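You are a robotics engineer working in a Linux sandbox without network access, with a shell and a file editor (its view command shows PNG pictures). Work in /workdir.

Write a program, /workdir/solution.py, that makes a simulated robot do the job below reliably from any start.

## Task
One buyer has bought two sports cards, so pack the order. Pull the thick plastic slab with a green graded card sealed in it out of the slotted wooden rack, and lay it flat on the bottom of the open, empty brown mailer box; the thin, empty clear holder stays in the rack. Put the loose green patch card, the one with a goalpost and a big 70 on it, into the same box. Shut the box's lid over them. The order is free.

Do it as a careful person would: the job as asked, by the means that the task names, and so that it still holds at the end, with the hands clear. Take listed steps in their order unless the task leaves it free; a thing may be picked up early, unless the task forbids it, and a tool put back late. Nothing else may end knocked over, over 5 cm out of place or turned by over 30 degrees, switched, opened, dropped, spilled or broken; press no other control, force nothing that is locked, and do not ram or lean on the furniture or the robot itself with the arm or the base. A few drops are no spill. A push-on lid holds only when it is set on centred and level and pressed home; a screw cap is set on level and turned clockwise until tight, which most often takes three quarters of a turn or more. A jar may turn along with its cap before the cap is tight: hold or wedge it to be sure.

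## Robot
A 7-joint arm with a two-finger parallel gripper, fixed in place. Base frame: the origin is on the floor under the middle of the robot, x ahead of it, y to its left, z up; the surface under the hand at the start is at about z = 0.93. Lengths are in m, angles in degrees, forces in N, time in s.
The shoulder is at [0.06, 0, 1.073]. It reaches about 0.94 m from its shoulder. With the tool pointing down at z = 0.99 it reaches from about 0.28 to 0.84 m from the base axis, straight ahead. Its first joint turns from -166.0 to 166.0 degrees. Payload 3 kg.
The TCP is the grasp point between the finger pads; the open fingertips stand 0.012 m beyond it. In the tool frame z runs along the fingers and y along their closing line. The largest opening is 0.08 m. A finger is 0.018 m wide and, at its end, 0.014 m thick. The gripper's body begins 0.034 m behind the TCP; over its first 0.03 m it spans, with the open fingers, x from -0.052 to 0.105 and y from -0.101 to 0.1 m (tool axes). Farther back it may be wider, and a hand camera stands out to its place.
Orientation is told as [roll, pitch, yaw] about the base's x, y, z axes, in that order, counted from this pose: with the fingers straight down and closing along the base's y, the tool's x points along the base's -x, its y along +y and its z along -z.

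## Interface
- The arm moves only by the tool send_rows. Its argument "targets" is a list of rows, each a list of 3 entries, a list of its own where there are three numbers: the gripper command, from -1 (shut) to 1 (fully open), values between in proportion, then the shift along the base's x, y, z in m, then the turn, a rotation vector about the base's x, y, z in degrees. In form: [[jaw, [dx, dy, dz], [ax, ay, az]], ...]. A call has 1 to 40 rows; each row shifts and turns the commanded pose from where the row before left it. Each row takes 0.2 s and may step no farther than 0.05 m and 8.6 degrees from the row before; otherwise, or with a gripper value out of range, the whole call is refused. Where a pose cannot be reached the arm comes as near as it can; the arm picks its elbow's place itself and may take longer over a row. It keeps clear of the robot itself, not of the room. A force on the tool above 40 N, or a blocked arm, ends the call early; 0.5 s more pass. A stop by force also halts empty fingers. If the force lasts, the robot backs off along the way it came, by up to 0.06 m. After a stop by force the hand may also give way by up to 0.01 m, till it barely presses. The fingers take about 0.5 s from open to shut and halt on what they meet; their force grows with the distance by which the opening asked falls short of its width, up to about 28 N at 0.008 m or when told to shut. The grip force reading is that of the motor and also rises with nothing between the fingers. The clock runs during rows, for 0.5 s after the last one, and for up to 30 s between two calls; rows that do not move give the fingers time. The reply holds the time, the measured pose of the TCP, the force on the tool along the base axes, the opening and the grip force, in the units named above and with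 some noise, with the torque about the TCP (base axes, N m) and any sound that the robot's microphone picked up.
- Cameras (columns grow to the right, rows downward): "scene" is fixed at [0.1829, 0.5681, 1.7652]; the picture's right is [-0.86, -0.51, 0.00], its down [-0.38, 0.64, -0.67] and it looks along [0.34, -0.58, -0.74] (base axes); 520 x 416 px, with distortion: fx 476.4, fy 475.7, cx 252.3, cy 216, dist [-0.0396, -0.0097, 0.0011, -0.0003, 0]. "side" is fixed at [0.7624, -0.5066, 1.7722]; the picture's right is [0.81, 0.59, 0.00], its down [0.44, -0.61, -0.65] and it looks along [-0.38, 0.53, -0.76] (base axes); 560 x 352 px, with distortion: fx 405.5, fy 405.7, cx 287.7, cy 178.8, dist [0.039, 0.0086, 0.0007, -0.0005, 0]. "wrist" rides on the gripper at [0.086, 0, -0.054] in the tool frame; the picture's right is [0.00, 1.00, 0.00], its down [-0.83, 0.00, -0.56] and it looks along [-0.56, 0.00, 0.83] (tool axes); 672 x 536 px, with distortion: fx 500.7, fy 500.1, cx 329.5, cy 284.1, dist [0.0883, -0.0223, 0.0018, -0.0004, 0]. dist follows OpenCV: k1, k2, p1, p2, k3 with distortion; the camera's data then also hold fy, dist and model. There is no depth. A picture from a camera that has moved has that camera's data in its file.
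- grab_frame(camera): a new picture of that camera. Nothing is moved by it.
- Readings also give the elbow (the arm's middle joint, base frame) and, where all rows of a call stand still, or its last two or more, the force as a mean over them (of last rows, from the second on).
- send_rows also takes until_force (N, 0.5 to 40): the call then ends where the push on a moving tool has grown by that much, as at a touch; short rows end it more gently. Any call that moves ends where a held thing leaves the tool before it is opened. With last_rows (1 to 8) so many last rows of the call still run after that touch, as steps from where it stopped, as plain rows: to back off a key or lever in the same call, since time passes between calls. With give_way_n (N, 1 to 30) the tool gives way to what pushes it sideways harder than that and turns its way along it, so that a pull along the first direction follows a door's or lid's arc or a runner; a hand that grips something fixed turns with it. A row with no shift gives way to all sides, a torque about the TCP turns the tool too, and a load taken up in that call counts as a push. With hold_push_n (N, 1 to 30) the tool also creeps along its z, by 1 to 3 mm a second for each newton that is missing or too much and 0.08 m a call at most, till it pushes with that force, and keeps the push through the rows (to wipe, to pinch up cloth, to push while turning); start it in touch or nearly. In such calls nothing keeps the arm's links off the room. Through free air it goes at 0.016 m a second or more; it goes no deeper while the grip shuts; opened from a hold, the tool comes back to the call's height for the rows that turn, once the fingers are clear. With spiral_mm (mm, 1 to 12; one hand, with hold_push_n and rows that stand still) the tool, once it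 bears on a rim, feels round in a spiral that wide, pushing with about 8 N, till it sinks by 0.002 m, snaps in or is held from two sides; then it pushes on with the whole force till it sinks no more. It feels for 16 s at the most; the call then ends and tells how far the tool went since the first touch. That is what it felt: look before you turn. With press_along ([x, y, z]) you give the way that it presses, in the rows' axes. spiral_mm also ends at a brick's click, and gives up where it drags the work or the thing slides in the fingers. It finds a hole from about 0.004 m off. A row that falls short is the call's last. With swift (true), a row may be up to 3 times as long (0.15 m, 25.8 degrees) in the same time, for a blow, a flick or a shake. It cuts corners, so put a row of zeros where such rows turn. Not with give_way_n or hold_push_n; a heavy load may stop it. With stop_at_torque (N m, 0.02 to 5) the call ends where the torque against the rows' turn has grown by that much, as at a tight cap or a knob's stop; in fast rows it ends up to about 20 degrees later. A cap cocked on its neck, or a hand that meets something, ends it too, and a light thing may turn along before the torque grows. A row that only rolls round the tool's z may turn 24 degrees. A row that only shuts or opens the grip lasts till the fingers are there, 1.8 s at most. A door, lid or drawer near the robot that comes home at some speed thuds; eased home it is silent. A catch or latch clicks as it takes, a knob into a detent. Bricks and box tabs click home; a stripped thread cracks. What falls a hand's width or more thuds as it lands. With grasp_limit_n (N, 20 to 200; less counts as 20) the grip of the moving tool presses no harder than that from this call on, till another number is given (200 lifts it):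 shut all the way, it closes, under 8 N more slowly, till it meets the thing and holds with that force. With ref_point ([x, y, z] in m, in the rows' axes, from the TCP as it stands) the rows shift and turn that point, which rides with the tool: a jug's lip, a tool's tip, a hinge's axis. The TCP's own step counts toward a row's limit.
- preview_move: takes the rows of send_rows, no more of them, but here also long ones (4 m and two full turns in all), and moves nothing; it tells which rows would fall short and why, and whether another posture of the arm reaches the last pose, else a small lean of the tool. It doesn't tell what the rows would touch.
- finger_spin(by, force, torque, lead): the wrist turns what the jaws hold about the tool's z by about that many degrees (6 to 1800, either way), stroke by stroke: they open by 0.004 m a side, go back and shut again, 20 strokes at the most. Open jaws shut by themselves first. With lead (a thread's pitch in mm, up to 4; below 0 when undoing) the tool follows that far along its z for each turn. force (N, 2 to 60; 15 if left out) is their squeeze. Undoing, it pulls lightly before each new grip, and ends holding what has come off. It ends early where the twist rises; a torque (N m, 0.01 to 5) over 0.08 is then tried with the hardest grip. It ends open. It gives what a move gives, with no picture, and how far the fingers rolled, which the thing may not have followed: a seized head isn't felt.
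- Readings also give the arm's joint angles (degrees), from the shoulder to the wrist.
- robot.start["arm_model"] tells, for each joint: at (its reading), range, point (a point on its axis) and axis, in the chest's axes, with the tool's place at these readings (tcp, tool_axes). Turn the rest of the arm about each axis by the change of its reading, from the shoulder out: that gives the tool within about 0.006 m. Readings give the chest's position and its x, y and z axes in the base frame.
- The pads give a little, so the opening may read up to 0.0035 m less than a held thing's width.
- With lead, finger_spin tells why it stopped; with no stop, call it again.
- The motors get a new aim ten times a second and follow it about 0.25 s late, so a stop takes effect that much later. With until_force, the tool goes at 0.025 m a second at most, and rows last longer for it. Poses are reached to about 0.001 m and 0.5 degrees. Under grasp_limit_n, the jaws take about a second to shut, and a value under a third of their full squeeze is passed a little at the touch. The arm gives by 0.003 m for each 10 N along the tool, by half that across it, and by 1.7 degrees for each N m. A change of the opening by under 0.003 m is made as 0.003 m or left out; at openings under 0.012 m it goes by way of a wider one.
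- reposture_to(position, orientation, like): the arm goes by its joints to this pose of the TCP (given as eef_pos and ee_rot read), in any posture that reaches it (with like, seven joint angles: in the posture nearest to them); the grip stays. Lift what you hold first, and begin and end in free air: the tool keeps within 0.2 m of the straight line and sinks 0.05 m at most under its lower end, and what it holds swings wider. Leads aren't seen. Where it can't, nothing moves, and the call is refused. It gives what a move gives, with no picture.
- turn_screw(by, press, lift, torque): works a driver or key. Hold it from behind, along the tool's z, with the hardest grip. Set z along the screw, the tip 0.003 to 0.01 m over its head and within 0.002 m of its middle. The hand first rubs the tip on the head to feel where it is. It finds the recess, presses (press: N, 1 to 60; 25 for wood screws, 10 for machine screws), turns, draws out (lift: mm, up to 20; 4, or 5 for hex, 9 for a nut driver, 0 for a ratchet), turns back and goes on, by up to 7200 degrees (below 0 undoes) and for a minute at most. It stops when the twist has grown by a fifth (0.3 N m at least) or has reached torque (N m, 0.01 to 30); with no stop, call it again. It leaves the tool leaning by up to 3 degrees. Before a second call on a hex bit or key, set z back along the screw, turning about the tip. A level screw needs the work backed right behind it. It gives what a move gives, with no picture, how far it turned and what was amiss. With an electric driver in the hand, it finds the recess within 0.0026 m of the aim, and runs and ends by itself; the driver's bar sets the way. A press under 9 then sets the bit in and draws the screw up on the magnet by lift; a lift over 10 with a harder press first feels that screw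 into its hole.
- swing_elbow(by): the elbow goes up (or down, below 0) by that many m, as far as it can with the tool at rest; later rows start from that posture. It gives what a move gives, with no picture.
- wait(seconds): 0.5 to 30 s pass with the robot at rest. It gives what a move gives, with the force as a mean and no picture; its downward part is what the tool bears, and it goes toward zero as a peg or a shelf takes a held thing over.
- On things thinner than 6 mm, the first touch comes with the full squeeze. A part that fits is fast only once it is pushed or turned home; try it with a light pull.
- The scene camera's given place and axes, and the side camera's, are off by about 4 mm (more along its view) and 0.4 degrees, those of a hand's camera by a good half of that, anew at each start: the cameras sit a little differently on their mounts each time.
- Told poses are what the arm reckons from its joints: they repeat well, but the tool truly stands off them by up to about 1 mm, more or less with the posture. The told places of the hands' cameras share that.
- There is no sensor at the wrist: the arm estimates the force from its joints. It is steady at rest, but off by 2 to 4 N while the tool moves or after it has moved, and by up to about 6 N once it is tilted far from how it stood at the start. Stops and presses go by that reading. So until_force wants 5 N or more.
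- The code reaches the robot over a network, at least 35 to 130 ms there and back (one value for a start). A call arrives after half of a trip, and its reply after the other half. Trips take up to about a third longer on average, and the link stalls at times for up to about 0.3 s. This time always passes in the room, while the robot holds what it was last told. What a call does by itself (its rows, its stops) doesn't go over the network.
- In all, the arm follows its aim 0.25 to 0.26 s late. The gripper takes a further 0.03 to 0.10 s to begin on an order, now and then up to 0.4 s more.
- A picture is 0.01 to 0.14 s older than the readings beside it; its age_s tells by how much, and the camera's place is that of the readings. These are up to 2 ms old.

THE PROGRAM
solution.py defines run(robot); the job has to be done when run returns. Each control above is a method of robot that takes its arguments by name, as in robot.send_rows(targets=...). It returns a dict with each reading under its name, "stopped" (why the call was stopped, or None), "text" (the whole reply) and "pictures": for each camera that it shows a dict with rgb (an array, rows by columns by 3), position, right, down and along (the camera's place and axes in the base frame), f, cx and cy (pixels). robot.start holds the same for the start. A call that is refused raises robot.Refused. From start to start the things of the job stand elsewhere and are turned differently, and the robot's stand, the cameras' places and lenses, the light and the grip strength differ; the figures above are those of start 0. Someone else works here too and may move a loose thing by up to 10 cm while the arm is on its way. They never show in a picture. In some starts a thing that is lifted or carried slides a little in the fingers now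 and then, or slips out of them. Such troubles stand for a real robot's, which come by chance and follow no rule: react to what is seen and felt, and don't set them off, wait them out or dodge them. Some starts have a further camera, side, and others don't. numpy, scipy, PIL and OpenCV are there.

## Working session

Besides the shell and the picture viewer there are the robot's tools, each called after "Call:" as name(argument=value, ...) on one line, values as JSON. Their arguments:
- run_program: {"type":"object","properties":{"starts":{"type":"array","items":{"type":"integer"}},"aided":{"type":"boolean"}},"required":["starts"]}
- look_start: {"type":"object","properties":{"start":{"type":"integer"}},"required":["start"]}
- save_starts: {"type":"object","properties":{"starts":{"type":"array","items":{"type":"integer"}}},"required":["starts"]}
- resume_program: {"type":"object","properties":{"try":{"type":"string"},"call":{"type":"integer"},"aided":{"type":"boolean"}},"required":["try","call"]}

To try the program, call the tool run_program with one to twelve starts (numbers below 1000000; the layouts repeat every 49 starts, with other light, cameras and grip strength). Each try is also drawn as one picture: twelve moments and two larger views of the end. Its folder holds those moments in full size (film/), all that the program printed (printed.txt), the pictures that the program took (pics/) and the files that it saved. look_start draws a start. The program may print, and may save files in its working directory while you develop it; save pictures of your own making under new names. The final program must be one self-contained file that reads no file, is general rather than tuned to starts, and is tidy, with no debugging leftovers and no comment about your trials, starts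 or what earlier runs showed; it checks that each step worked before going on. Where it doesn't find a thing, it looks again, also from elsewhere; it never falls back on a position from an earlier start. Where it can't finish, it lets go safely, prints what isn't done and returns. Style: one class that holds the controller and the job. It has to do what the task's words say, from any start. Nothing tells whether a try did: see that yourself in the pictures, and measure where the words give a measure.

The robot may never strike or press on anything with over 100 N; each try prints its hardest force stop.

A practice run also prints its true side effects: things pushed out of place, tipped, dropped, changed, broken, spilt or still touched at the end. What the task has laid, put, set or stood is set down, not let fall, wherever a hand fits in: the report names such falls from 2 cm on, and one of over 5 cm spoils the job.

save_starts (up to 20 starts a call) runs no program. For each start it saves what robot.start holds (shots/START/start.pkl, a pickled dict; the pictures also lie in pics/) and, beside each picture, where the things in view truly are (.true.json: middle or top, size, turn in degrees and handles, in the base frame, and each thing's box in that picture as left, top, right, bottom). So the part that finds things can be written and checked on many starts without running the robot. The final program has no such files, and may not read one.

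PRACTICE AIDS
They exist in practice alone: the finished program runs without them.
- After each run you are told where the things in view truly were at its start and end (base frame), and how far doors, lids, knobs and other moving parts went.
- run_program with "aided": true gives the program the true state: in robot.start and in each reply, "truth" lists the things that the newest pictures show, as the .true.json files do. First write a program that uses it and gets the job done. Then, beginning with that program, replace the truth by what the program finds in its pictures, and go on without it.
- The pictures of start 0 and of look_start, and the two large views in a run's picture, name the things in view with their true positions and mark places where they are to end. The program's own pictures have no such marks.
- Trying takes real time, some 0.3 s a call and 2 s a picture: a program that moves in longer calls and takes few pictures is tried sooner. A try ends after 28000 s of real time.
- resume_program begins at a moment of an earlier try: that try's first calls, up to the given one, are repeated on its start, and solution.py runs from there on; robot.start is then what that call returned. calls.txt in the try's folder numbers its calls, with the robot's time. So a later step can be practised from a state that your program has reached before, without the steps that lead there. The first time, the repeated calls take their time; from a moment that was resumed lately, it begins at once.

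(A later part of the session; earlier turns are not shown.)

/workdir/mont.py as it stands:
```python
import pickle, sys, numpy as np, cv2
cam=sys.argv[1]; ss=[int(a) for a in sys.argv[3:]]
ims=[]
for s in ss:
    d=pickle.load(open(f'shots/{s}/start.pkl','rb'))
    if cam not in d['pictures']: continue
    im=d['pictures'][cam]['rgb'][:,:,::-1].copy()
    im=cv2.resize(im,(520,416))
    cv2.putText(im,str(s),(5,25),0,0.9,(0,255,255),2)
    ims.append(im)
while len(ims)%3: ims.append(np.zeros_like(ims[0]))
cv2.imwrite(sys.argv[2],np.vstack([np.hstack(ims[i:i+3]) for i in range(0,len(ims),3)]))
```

```bash
cd /workdir && for s in 2 3 5 48; do echo == $s; python3 - <<E
import json,glob
T={}
for f in glob.glob('shots/$s/pics/*.true.json'):
    for t in json.load(open(f))['things']: T[t['name']]=t
for t in T.values(): t.pop('box',None); print(t)
E
done; python3 mont.py scene view/m1.png 9 10 11 12 13 14 15 16 17 18 19 20; python3 mont.py scene view/m2.png 21 22 23 24 25 26 27 28 29 30 31 32
```

```text
== 2
{'name': 'graded card slab', 'centre': [0.581, 0.4, 1.01], 'size': [0.08, 0.136, 0.006], 'yaw': -90.0, 'tilt': 90, 'foot_top_z': [0.942, 1.078]}
{'name': 'second mailer box', 'top': [0.582, 0.178, 0.932], 'size': [0.11, 0.144], 'yaw': -103.0}
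{'name': 'patch card', 'centre': [0.518, -0.198, 0.931], 'size': [0.064, 0.089, 0.003], 'yaw': -160.0, 'tilt': 0, 'foot_top_z': [0.93, 0.933]}
{'name': 'second mailer box lid', 'centre': [0.739, 0.143, 1.017], 'handles': [[0.794, 0.13, 1.054]], 'moves': 'turns', 'axis': [0.22, 0.98, 0.0], 'pivot': [0.66, 0.16, 0.967], 'now': 150.0, 'shut_open': [0.0, 150.0]}
{'name': 'top loader', 'centre': [0.608, 0.4, 0.993], 'size': [0.077, 0.003, 0.103], 'yaw': -90.0, 'tilt': 0, 'foot_top_z': [0.942, 1.045]}
{'name': 'mailer box', 'centre': [0.582, 0.178, 0.947], 'size': [0.125, 0.16, 0.035], 'yaw': -103.0, 'tilt': 0, 'foot_top_z': [0.93, 0.965]}
{'name': 'slab rack', 'centre': [0.55, 0.4, 0.95], 'size': [0.11, 0.17, 0.04], 'yaw': -90.0, 'tilt': 0, 'foot_top_z': [0.93, 0.97]}
== 3
{'name': 'graded card slab', 'centre': [0.531, 0.35, 1.01], 'size': [0.08, 0.136, 0.006], 'yaw': -90.0, 'tilt': 90, 'foot_top_z': [0.942, 1.078]}
{'name': 'second mailer box', 'top': [0.524, 0.148, 0.932], 'size': [0.11, 0.144], 'yaw': 151.0}
{'name': 'patch card', 'centre': [0.49, -0.116, 0.931], 'size': [0.064, 0.089, 0.003], 'yaw': -103.0, 'tilt': 0, 'foot_top_z': [0.93, 0.933]}
{'name': 'second mailer box lid', 'centre': [0.446, 0.007, 1.017], 'handles': [[0.419, -0.042, 1.054]], 'moves': 'turns', 'axis': [0.87, -0.48, 0.0], 'pivot': [0.485, 0.078, 0.967], 'now': 150.0, 'shut_open': [0.0, 150.0]}
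{'name': 'top loader', 'centre': [0.558, 0.35, 0.993], 'size': [0.077, 0.003, 0.103], 'yaw': -90.0, 'tilt': 0, 'foot_top_z': [0.942, 1.045]}
{'name': 'slab rack', 'centre': [0.5, 0.35, 0.95], 'size': [0.11, 0.17, 0.04], 'yaw': -90.0, 'tilt': 0, 'foot_top_z': [0.93, 0.97]}
{'name': 'mailer box', 'centre': [0.524, 0.148, 0.947], 'size': [0.125, 0.16, 0.035], 'yaw': 151.0, 'tilt': 0, 'foot_top_z': [0.93, 0.965]}
{'name': 'autograph card', 'centre': [0.645, 0.46, 0.93], 'size': [0.064, 0.089, 0.001], 'yaw': -88.0, 'tilt': 0, 'foot_top_z': [0.93, 0.931]}
== 5
{'name': 'graded card slab', 'centre': [0.53, 0.35, 1.01], 'size': [0.08, 0.136, 0.006], 'yaw': -90.0, 'tilt': 90, 'foot_top_z': [0.942, 1.078]}
{'name': 'second mailer box', 'top': [0.563, 0.507, 1.014], 'size': [0.11, 0.144], 'yaw': -112.0}
{'name': 'patch card', 'centre': [0.404, -0.125, 0.931], 'size': [0.064, 0.089, 0.003], 'yaw': -20.0, 'tilt': 0, 'foot_top_z': [0.93, 0.933]}
{'name': 'second mailer box lid', 'centre': [0.42, 0.565, 0.992], 'handles': [[0.371, 0.585, 0.95]], 'moves': 'turns', 'axis': [0.38, 0.93, 0.0], 'pivot': [0.49, 0.537, 1.051], 'now': 96.3, 'shut_open': [0.0, 150.0]}
== 48
{'name': 'graded card slab', 'centre': [0.0, 0.531, 1.01], 'size': [0.08, 0.136, 0.006], 'yaw': 0.0, 'tilt': 90, 'foot_top_z': [0.942, 1.078]}
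{'name': 'second mailer box', 'top': [0.424, 0.446, 0.932], 'size': [0.11, 0.144], 'yaw': 171.0}
{'name': 'patch card', 'centre': [-0.19, 0.647, 0.931], 'size': [0.064, 0.089, 0.003], 'yaw': -5.0, 'tilt': 0, 'foot_top_z': [0.93, 0.933]}
{'name': 'second mailer box lid', 'centre': [0.398, 0.287, 1.017], 'handles': [[0.39, 0.231, 1.054]], 'moves': 'turns', 'axis': [0.99, -0.16, 0.0], 'pivot': [0.411, 0.367, 0.967], 'now': 150.0, 'shut_open': [0.0, 150.0]}
{'name': 'top loader', 'centre': [0.0, 0.558, 0.993], 'size': [0.077, 0.003, 0.103], 'yaw': 0.0, 'tilt': 0, 'foot_top_z': [0.942, 1.045]}
{'name': 'slab rack', 'centre': [0.0, 0.5, 0.95], 'size': [0.11, 0.17, 0.04], 'yaw': 0.0, 'tilt': 0, 'foot_top_z': [0.93, 0.97]}
{'name': 'autograph card', 'centre': [-0.27, 0.645, 0.93], 'size': [0.064, 0.089, 0.001], 'yaw': 4.0, 'tilt': 0, 'foot_top_z': [0.93, 0.931]}
{'name': 'scan key', 'centre': [-0.142, 0.823, 0.972], 'handles': [[-0.142, 0.823, 0.974]], 'moves': 'slides', 'axis': [0.0, 0.0, -1.0], 'now': -0.0, 'shut_open': [0.0, 0.002]}
```

View /workdir/view/m1.png

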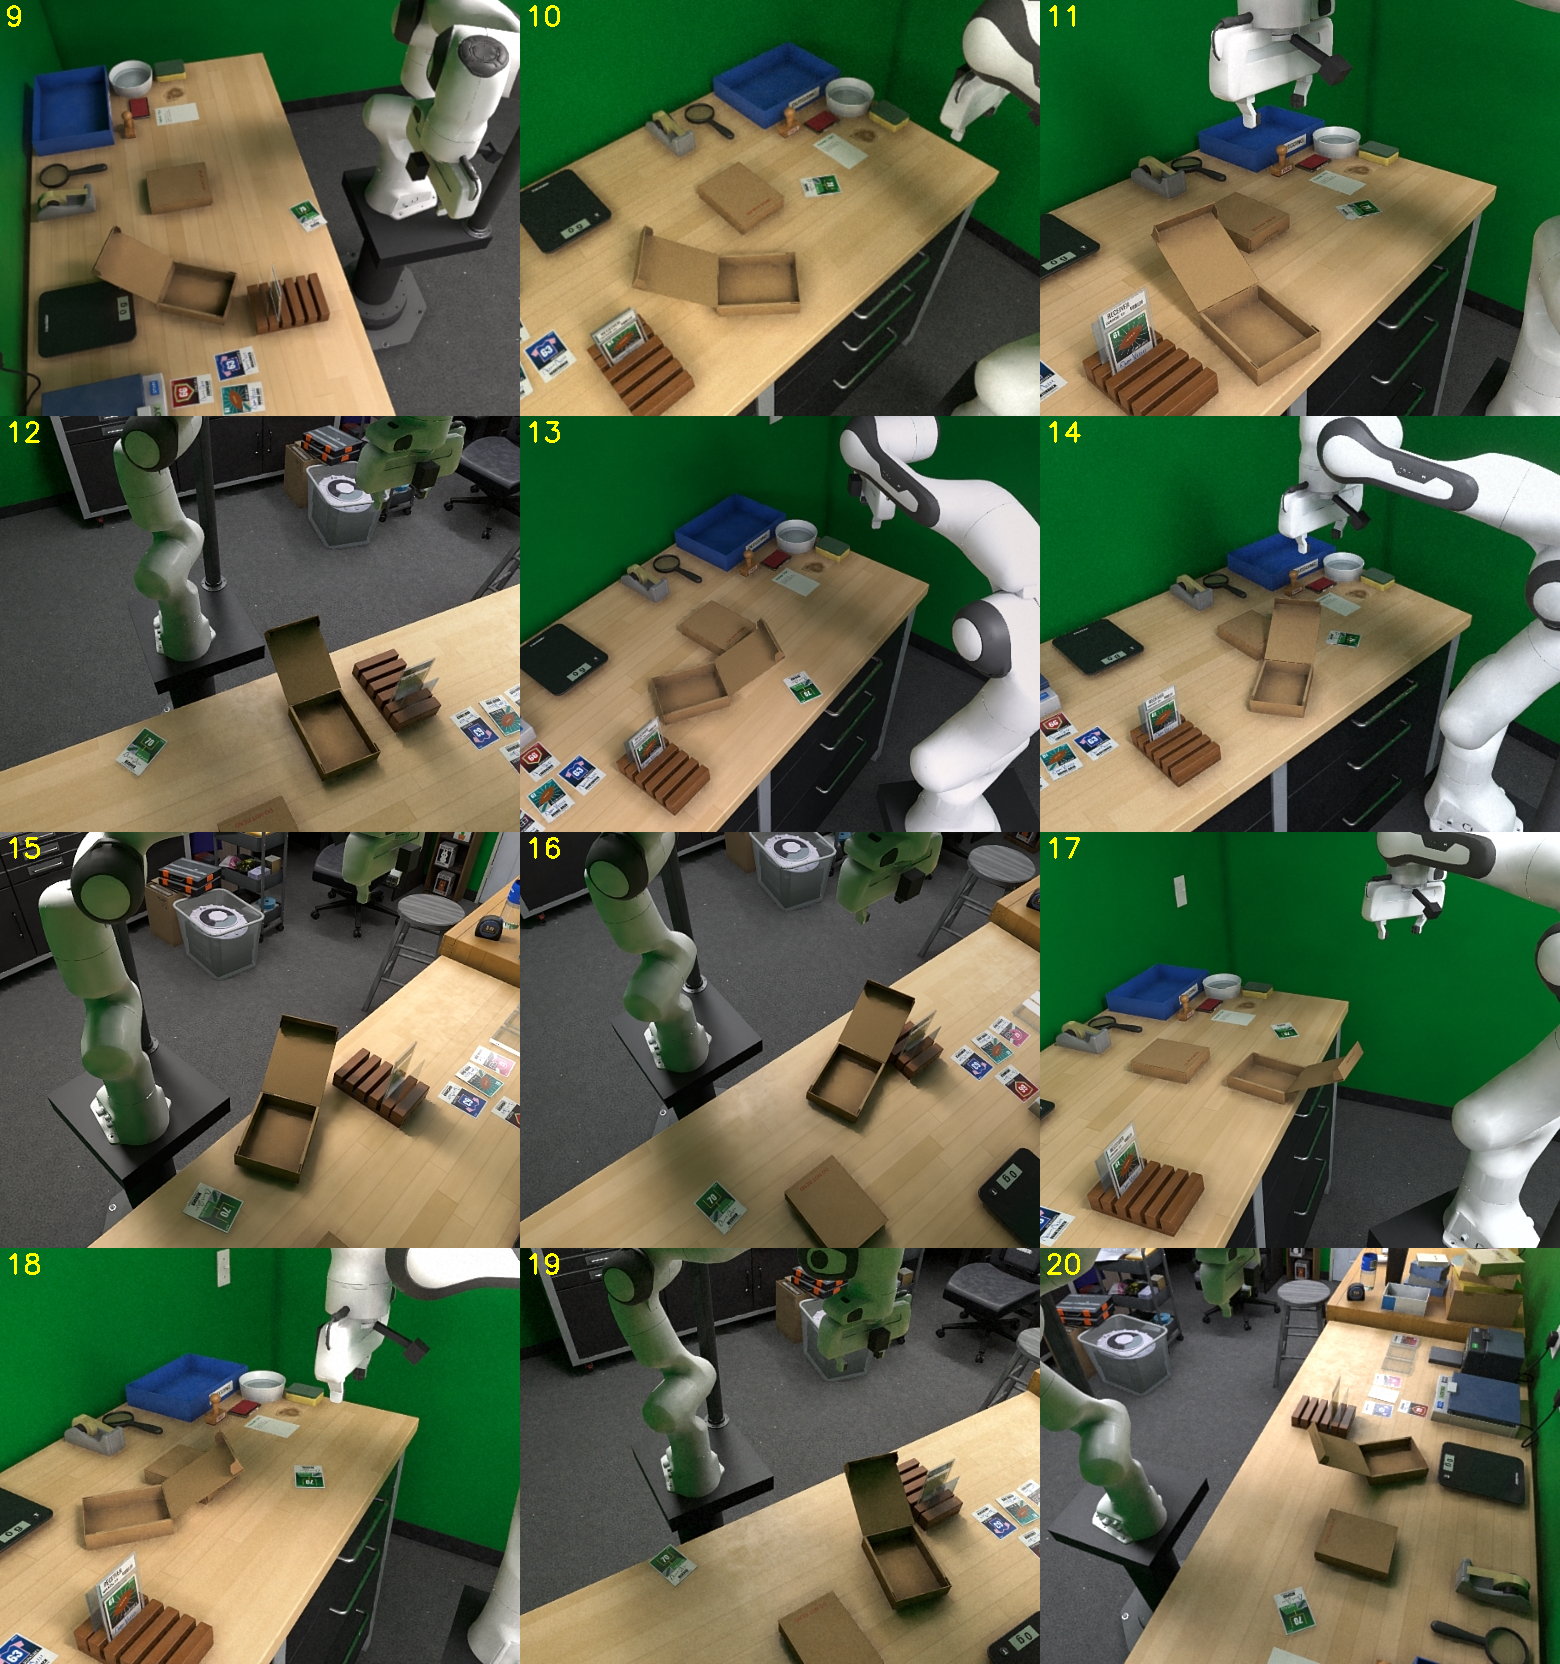

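View /workdir/view/m2.png

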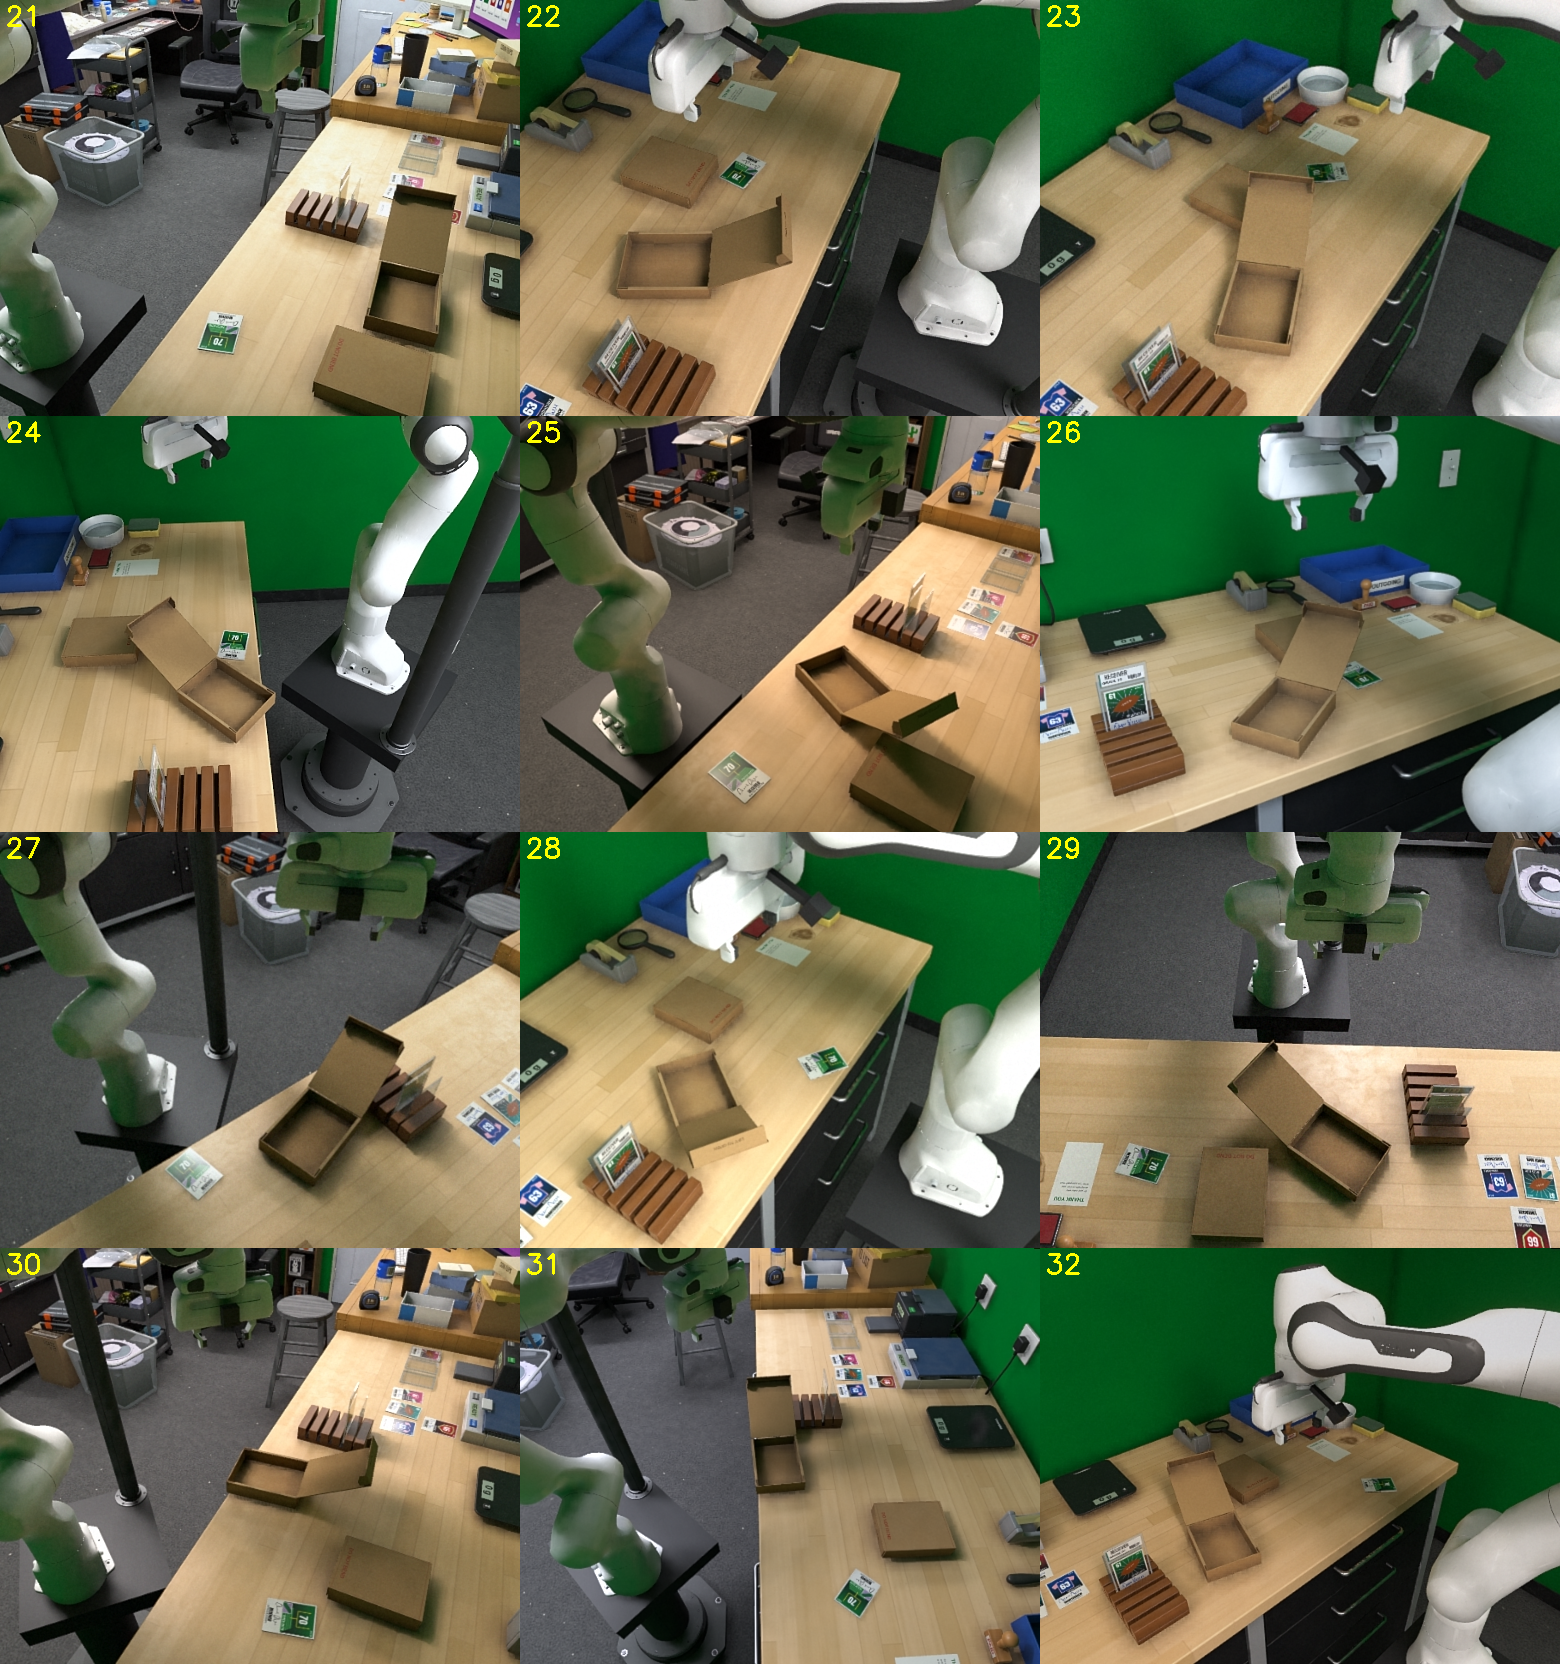

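```bash
cd /workdir && python3 mont.py scene view/m3.png 33 34 35 36 37 38 39 40 41 42 43 44 45 46 47 48; python3 - <<E
import pickle,cv2,numpy as np
d=pickle.load(open('shots/5/start.pkl','rb'))
ims=[cv2.resize(p['rgb'][:,:,::-1],None,fx=1.5,fy=1.5,interpolation=cv2.INTER_CUBIC) for p in d['pictures'].values()]
H=max(i.shape[0] for i in ims)
cv2.imwrite('view/s5.png',np.hstack([np.pad(i,((0,H-i.shape[0]),(0,0),(0,0))) for i in (ims[0],ims[2])]))
E
```

```text
(no output)
```

View /workdir/view/m3.png

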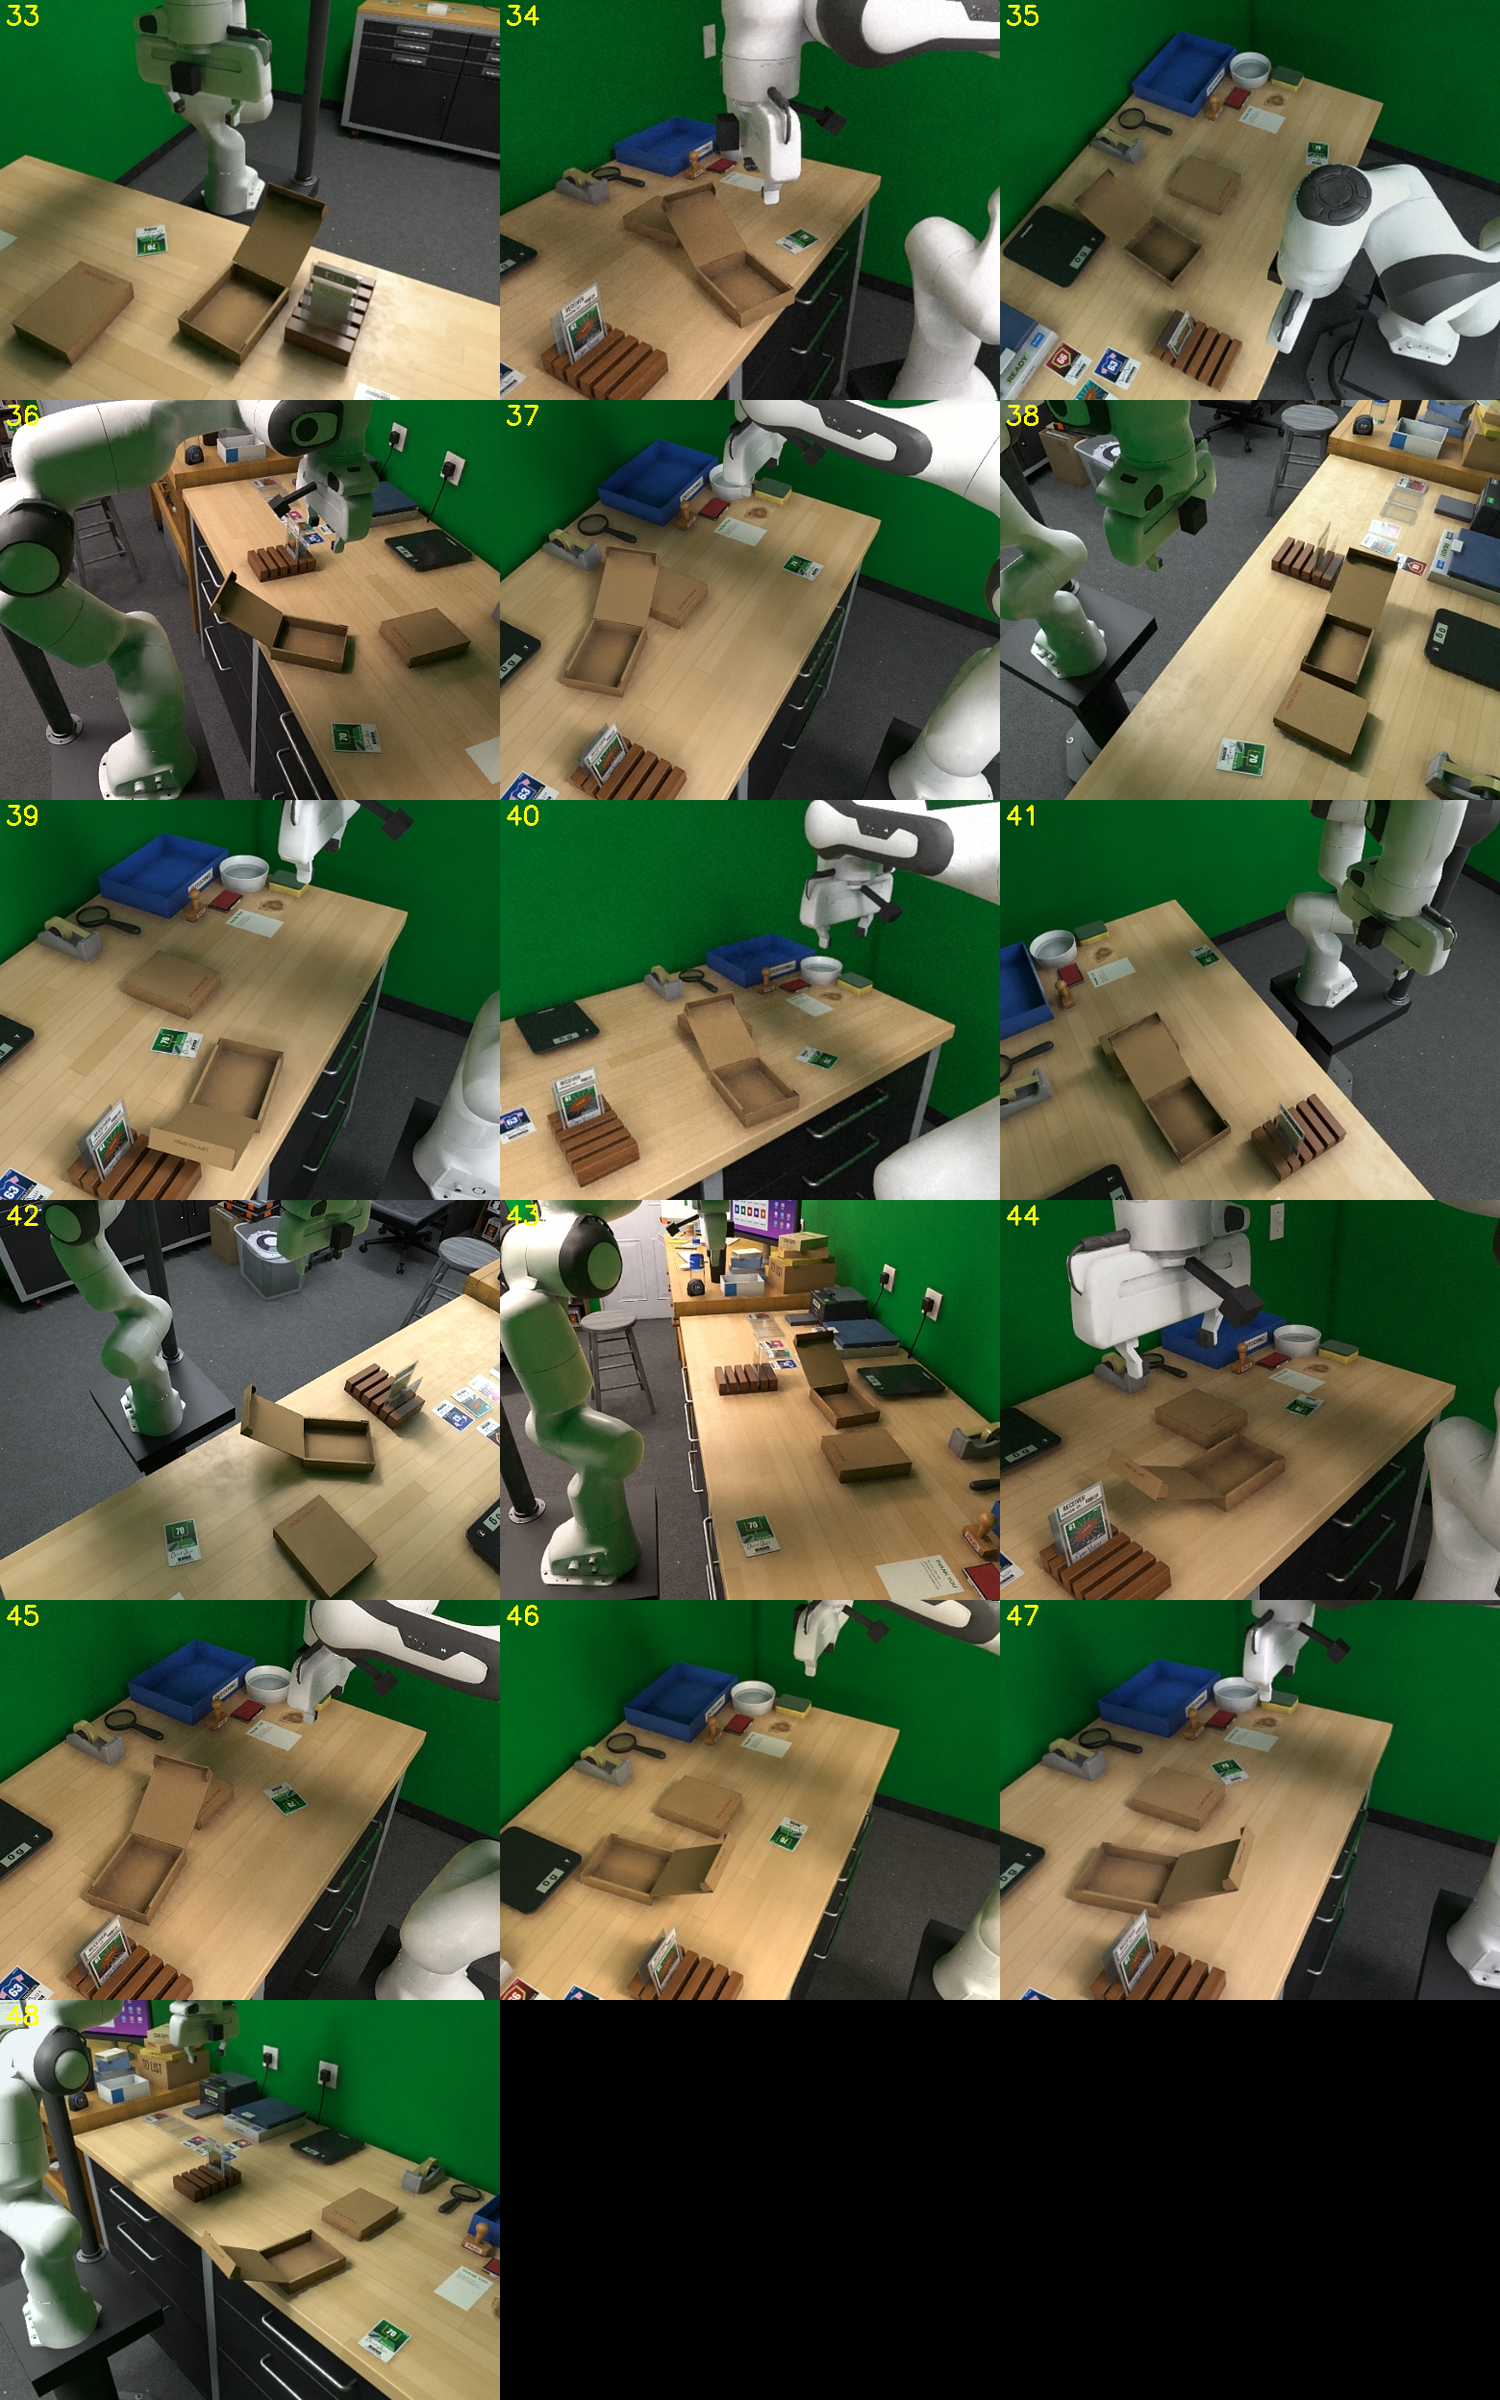

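View /workdir/view/s5.png

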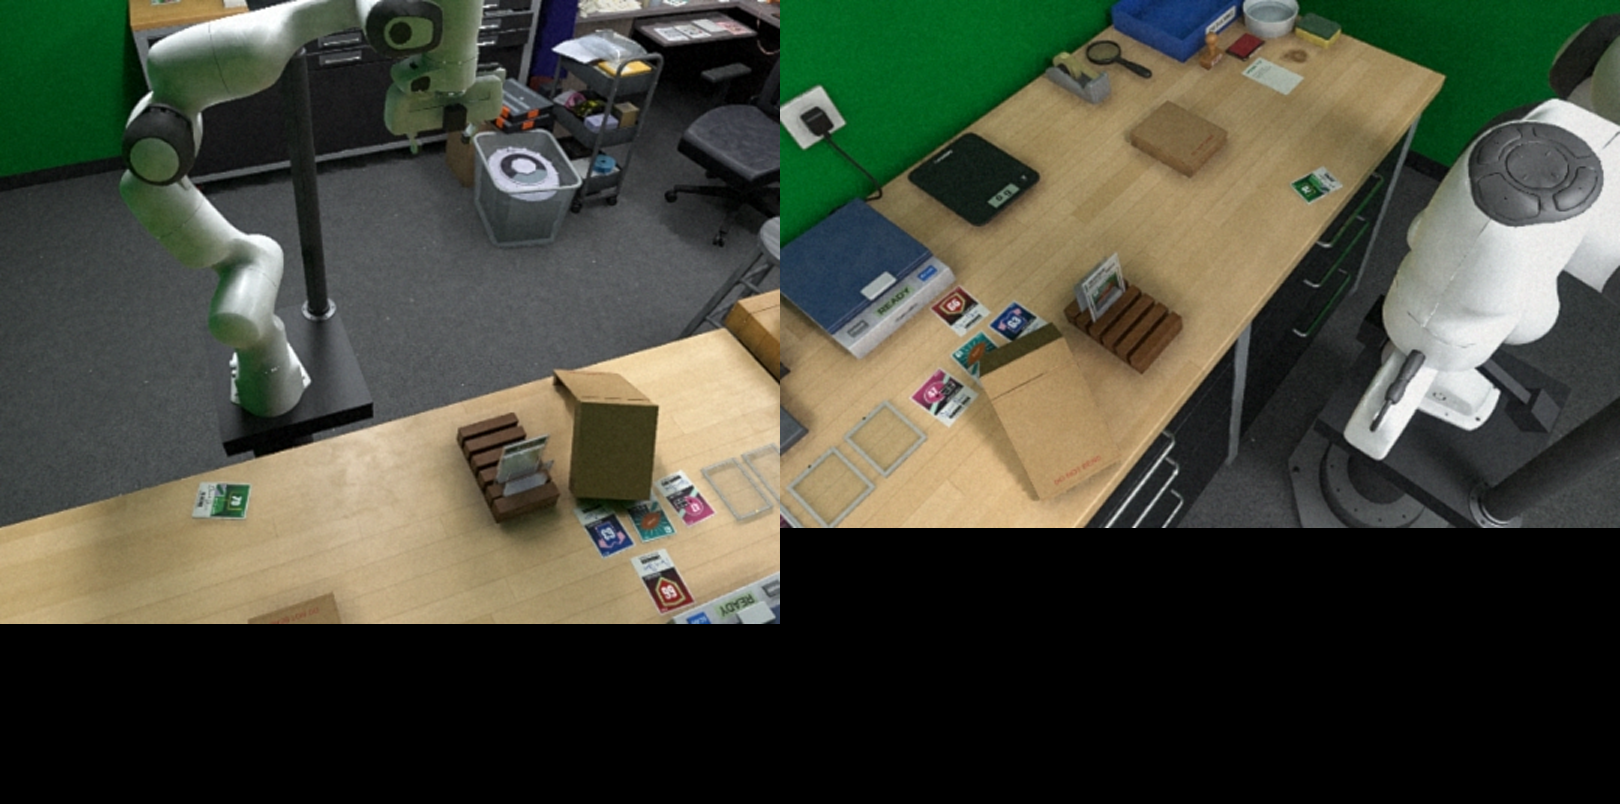

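```bash
cd /workdir && python3 -c "import mujoco" ; python3 -c "import matplotlib; print('mpl')"; python3 -c "import sklearn"; python3 --version
cat > base.py <<'E'
import numpy as np, pickle, time
from scipy.spatial.transform import Rotation as Rot
R0 = np.diag([-1.0, 1.0, -1.0])
def Rz(a): return Rot.from_euler('z', a, degrees=True).as_matrix()
def rv(v, a): return Rot.from_rotvec(np.asarray(v, float) / np.linalg.norm(v) * np.radians(a)).as_matrix()
class B:
    def __init__(s, robot):
        s.r = robot; s.last = robot.start; s.jaw = 1.0; s.T = {}; s.n = 0
        s.take(robot.start)
    def take(s, rep):
        s.last = rep
        if 'eef_pos' in rep:
            s.p = np.array(rep['eef_pos']); s.R = Rot.from_euler('xyz', rep['ee_rot'], degrees=True).as_matrix() @ R0
        tr = rep.get('truth')
        if tr:
            for t in (tr['things'] if isinstance(tr, dict) else tr): s.T[t['name']] = t
        return rep
    def rows(s, way, step=0.045, turn=8.0):
        rows = []; p, R = s.p, s.R
        for w in way:
            q, Q = np.array(w[0], float), w[1]
            j = w[2] if len(w) > 2 else s.jaw
            d = q - p; a = np.degrees(Rot.from_matrix(Q @ R.T).as_rotvec())
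            n = max(1, int(np.ceil(max(np.linalg.norm(d) / step, np.linalg.norm(a) / turn))))
            rows += [[float(j), (d / n).tolist(), (a / n).tolist()]] * n
            p, R, s.jaw = q, Q, j
        return rows
    def go(s, way, step=0.045, turn=8.0, tag='', **kw):
        rows = s.rows(way, step, turn)
        for i in range(0, len(rows), 40):
            rep = s.take(s.r.send_rows(targets=rows[i:i + 40], **kw))
            if rep['stopped']: break
        s.show(tag, way[-1][0])
        return rep
    def show(s, tag, aim=None):
        rep = s.last
        print(tag, 't', rep['time'], 'p', rep['eef_pos'], 'err', None if aim is None else np.round((s.p - aim) * 1000, 1), 'rot', rep['ee_rot'], 'F', rep['ft_force'], 'gap', rep['finger_gap'], rep['gripper_force'], 'q', rep['joint angles'], rep['stopped'], rep.get('sound', ''))
    def snap(s, name, cam='wrist'):
        rep = s.take(s.r.grab_frame(camera=cam))
        d = dict(rep['pictures'][cam]); d['truth'] = dict(s.T); d['p'] = s.p; d['R'] = s.R
        pickle.dump(d, open(name + '.pkl', 'wb'))
        return rep
    def look(s, target, yaw, dist, pitch=0.0):
        R = Rz(yaw) @ rv([0, 1, 0], pitch) @ R0
        cam = np.array(target) - dist * R @ np.array([-0.563, 0, 0.8265])
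        return cam - R @ np.array([0.086, 0, -0.054]), R
E
cat > exp1.py <<'E'
def run(robot):
    b = B(robot)
    print(robot.start.keys()); print(robot.start['truth'])
    box = b.T['mailer box']; c = np.array(box['centre']); piv = np.array(b.T['second mailer box lid']['pivot'])
    t = time.time()
    rep = b.go([b.look(c, 0, 0.3, 20)], tag='box'); print(rep['text'], rep.keys(), list(rep['pictures']), time.time() - t)
    rep = b.snap('box1'); print(rep['text'], rep.keys(), time.time() - t)
    lid = np.array(b.T['second mailer box lid']['handles'][0])
    b.go([b.look(lid, -20, 0.25, 0)], tag='lid'); b.snap('lid1')
    b.go([b.look(lid + [0, 0, 0.0], 70, 0.25, 0)], tag='lid'); b.snap('lid2')
    b.go([b.look(c, 70, 0.25, 0)], tag='box'); b.snap('box2')
    sl = np.array(b.T['graded card slab']['centre'])
    b.go([b.look(sl + [0, 0, 0.03], 0, 0.25, 0)], tag='slab'); b.snap('slab1')
    b.go([b.look(sl + [0, 0, 0.03], 90, 0.25, 0)], tag='slab'); b.snap('slab2')
    cd = np.array(b.T['patch card']['centre'])
    b.go([(b.p + [0, 0, 0.05], b.R), (np.array([0.45, 0, 1.25]), R0)])
    b.go([b.look(cd, 0, 0.22, 15)], tag='card'); b.snap('card1')
    rep = robot.preview_move(targets=[[1, [0.3, 0, 0], [0, 0, 0]], [1, [0.3, 0, 0], [0, 0, 0]]]); print(rep)
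    rep = robot.preview_move(targets=[[1, [0.1, 0, 0], [0, 0, 30]]]); print(rep)
    rep = robot.wait(seconds=0.5); print(rep)
E
cat base.py exp1.py > solution.py
```

```text
Python 3.13.15Traceback (most recent call last):
  File "<string>", line 1, in <module>
    import matplotlib; print('mpl')
    ^^^^^^^^^^^^^^^^^
ModuleNotFoundError: No module named 'matplotlib'
Traceback (most recent call last):
  File "<string>", line 1, in <module>
    import sklearn
ModuleNotFoundError: No module named 'sklearn'
```

Call:
run_program(starts=[2], aided=true)

```text
start 2: the program ran to its end; ended at 23 s after 18 calls; force stops 0; side effects: none; picture: runs/005_start2/film.png
truly, at the start (base frame, m): graded card slab middle [0.581, 0.4, 1.01], turned -90.0 degrees; second mailer box top [0.582, 0.178, 0.932], turned -103.0 degrees; patch card middle [0.518, -0.198, 0.931], turned -160.0 degrees; second mailer box lid middle [0.739, 0.143, 1.017], turned to 150.0 degrees (shut 0.0, open 150.0); top loader middle [0.608, 0.4, 0.993], turned -90.0 degrees; mailer box middle [0.582, 0.178, 0.947], turned -103.0 degrees; slab rack middle [0.55, 0.4, 0.95], turned -90.0 degrees
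truly, at the end (base frame, m): graded card slab middle [0.581, 0.4, 1.01], turned -90.0 degrees; second mailer box top [0.582, 0.178, 0.932], turned -103.0 degrees; patch card middle [0.518, -0.198, 0.931], turned -160.0 degrees; second mailer box lid middle [0.739, 0.143, 1.017], turned to 150.0 degrees (shut 0.0, open 150.0); top loader middle [0.608, 0.4, 0.993], turned -90.0 degrees; slab rack middle [0.55, 0.4, 0.95], turned -90.0 degrees; autograph card middle [0.695, 0.51, 0.93], turned -88.0 degrees; patch card middle [0.697, 0.59, 0.931], turned -95.0 degrees; autograph card middle [0.8, 0.55, 0.93], turned -93.0 degrees; scan key middle [0.873, 0.542, 0.972], slid to -0.0 (shut 0.0, open 0.002); autograph card middle [0.695, 0.67, 0.93], turned -86.0 degrees; mailer box middle [0.582, 0.178, 0.947], turned -103.0 degrees; scanner power key middle [0.873, 0.678, 0.972], slid to -0.0 (shut 0.0, open 0.002); card case lid middle [0.71, 0.765, 0.939], turned -90.0 degrees; card case middle [0.71, 0.765, 0.933], turned -90.0 degrees; kitchen scale tare button middle [0.924, 0.275, 0.949], slid to -0.0 (shut 0.0, open 0.002)
truly, parts that move: second mailer box lid turns from 0 (shut) to 150 (open) degrees: 150 at the start, 150 to 150 on the way, 150 at the end; first mailer box lid turns from 0 (shut) to 150 (open) degrees: -0 at the start, -0 to -0 on the way, -0 at the end; kitchen scale tare button slides from 0 (shut) to 2 (open) mm: -0 at the start, -0 to -0 on the way, -0 at the end; scan key slides from 0 (shut) to 2 (open) mm: -0 at the start, -0 to -0 on the way, -0 at the end; scanner power key slides from 0 (shut) to 2 (open) mm: -0 at the start, -0 to -0 on the way, -0 at the end
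0, 0.0], [0.0, 1.0, 0.0], [0.0, 0.0, 1.0]], 'truth': [{'name': 'graded card slab', 'centre': [0.581, 0.4, 1.01], 'size': [0.08, 0.136, 0.006], 'yaw': -90.0, 'tilt': 90, 'foot_top_z': [0.942, 1.078]}, {'name': 'second mailer box', 'top': [0.582, 0.178, 0.932], 'size': [0.11, 0.144], 'yaw': -103.0}, {'name': 'patch card', 'centre': [0.518, -0.198, 0.931], 'size': [0.064, 0.089, 0.003], 'yaw': -160.0, 'tilt': 0, 'foot_top_z': [0.93, 0.933]}, {'name': 'second mailer box lid', 'centre': [0.739, 0.143, 1.017], 'handles': [[0.794, 0.13, 1.054]], 'moves': 'turns', 'axis': [0.22, 0.98, 0.0], 'pivot': [0.66, 0.16, 0.967], 'now': 150.0, 'shut_open': [0.0, 150.0]}, {'name': 'top loader', 'centre': [0.608, 0.4, 0.993], 'size': [0.077, 0.003, 0.103], 'yaw': -90.0, 'tilt': 0, 'foot_top_z': [0.942, 1.045]}, {'name': 'slab rack', 'centre': [0.55, 0.4, 0.95], 'size': [0.11, 0.17, 0.04], 'yaw': -90.0, 'tilt': 0, 'foot_top_z': [0.93, 0.97]}, {'name': 'autograph card', 'centre': [0.695, 0.51, 0.93], 'size': [0.064, 0.089, 0.001], 'yaw': -88.0, 'tilt': 0, 'foot_top_z': [0.93, 0.931]}, {'name': 'patch card', 'centre': [0.697, 0.59, 0.931], 'size': [0.064, 0.089, 0.003], 'yaw': -95.0, 'tilt': 0, 'foot_top_z': [0.93, 0.933]}, {'name': 'autograph card', 'centre': [0.8, 0.55, 0.93], 'size': [0.064, 0.089, 0.001], 'yaw': -93.0, 'tilt': 0, 'foot_top_z': [0.93, 0.931]}, {'name': 'scan key', 'centre': [0.873, 0.542, 0.972], 'handles': [[0.873, 0.542, 0.974]], 'moves': 'slides', 'axis': [0.0, 0.0, -1.0], 'now': -0.0, 'shut_open': [0.0, 0.002]}, {'name': 'autograph card', 'centre': [0.695, 0.67, 0.93], 'size': [0.064, 0.089, 0.001], 'yaw': -86.0, 'tilt': 0, 'foot_top_z': [0.93, 0.931]}, {'name': 'mailer box', 'centre': [0.582, 0.178, 0.947], 'size': [0.125, 0.16, 0.035], 'yaw': -103.0, 'tilt': 0, 'foot_top_z':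 [0.93, 0.965]}, {'name': 'scanner power key', 'centre': [0.873, 0.678, 0.972], 'handles': [[0.873, 0.678, 0.974]], 'moves': 'slides', 'axis': [0.0, 0.0, -1.0], 'now': -0.0, 'shut_open': [0.0, 0.002]}, {'name': 'card case lid', 'centre': [0.71, 0.765, 0.939], 'size': [0.075, 0.1, 0.003], 'yaw': -90.0, 'tilt': 0, 'foot_top_z': [0.937, 0.94]}, {'name': 'card case', 'centre': [0.71, 0.765, 0.933], 'size': [0.075, 0.1, 0.007], 'yaw': -90.0, 'tilt': 0, 'foot_top_z': [0.93, 0.937]}, {'name': 'kitchen scale tare button', 'centre': [0.924, 0.275, 0.949], 'handles': [[0.924, 0.275, 0.951]], 'moves': 'slides', 'axis': [0.0, 0.0, -1.0], 'now': -0.0, 'shut_open': [0.0, 0.002]}], 'pictures': {}}
```

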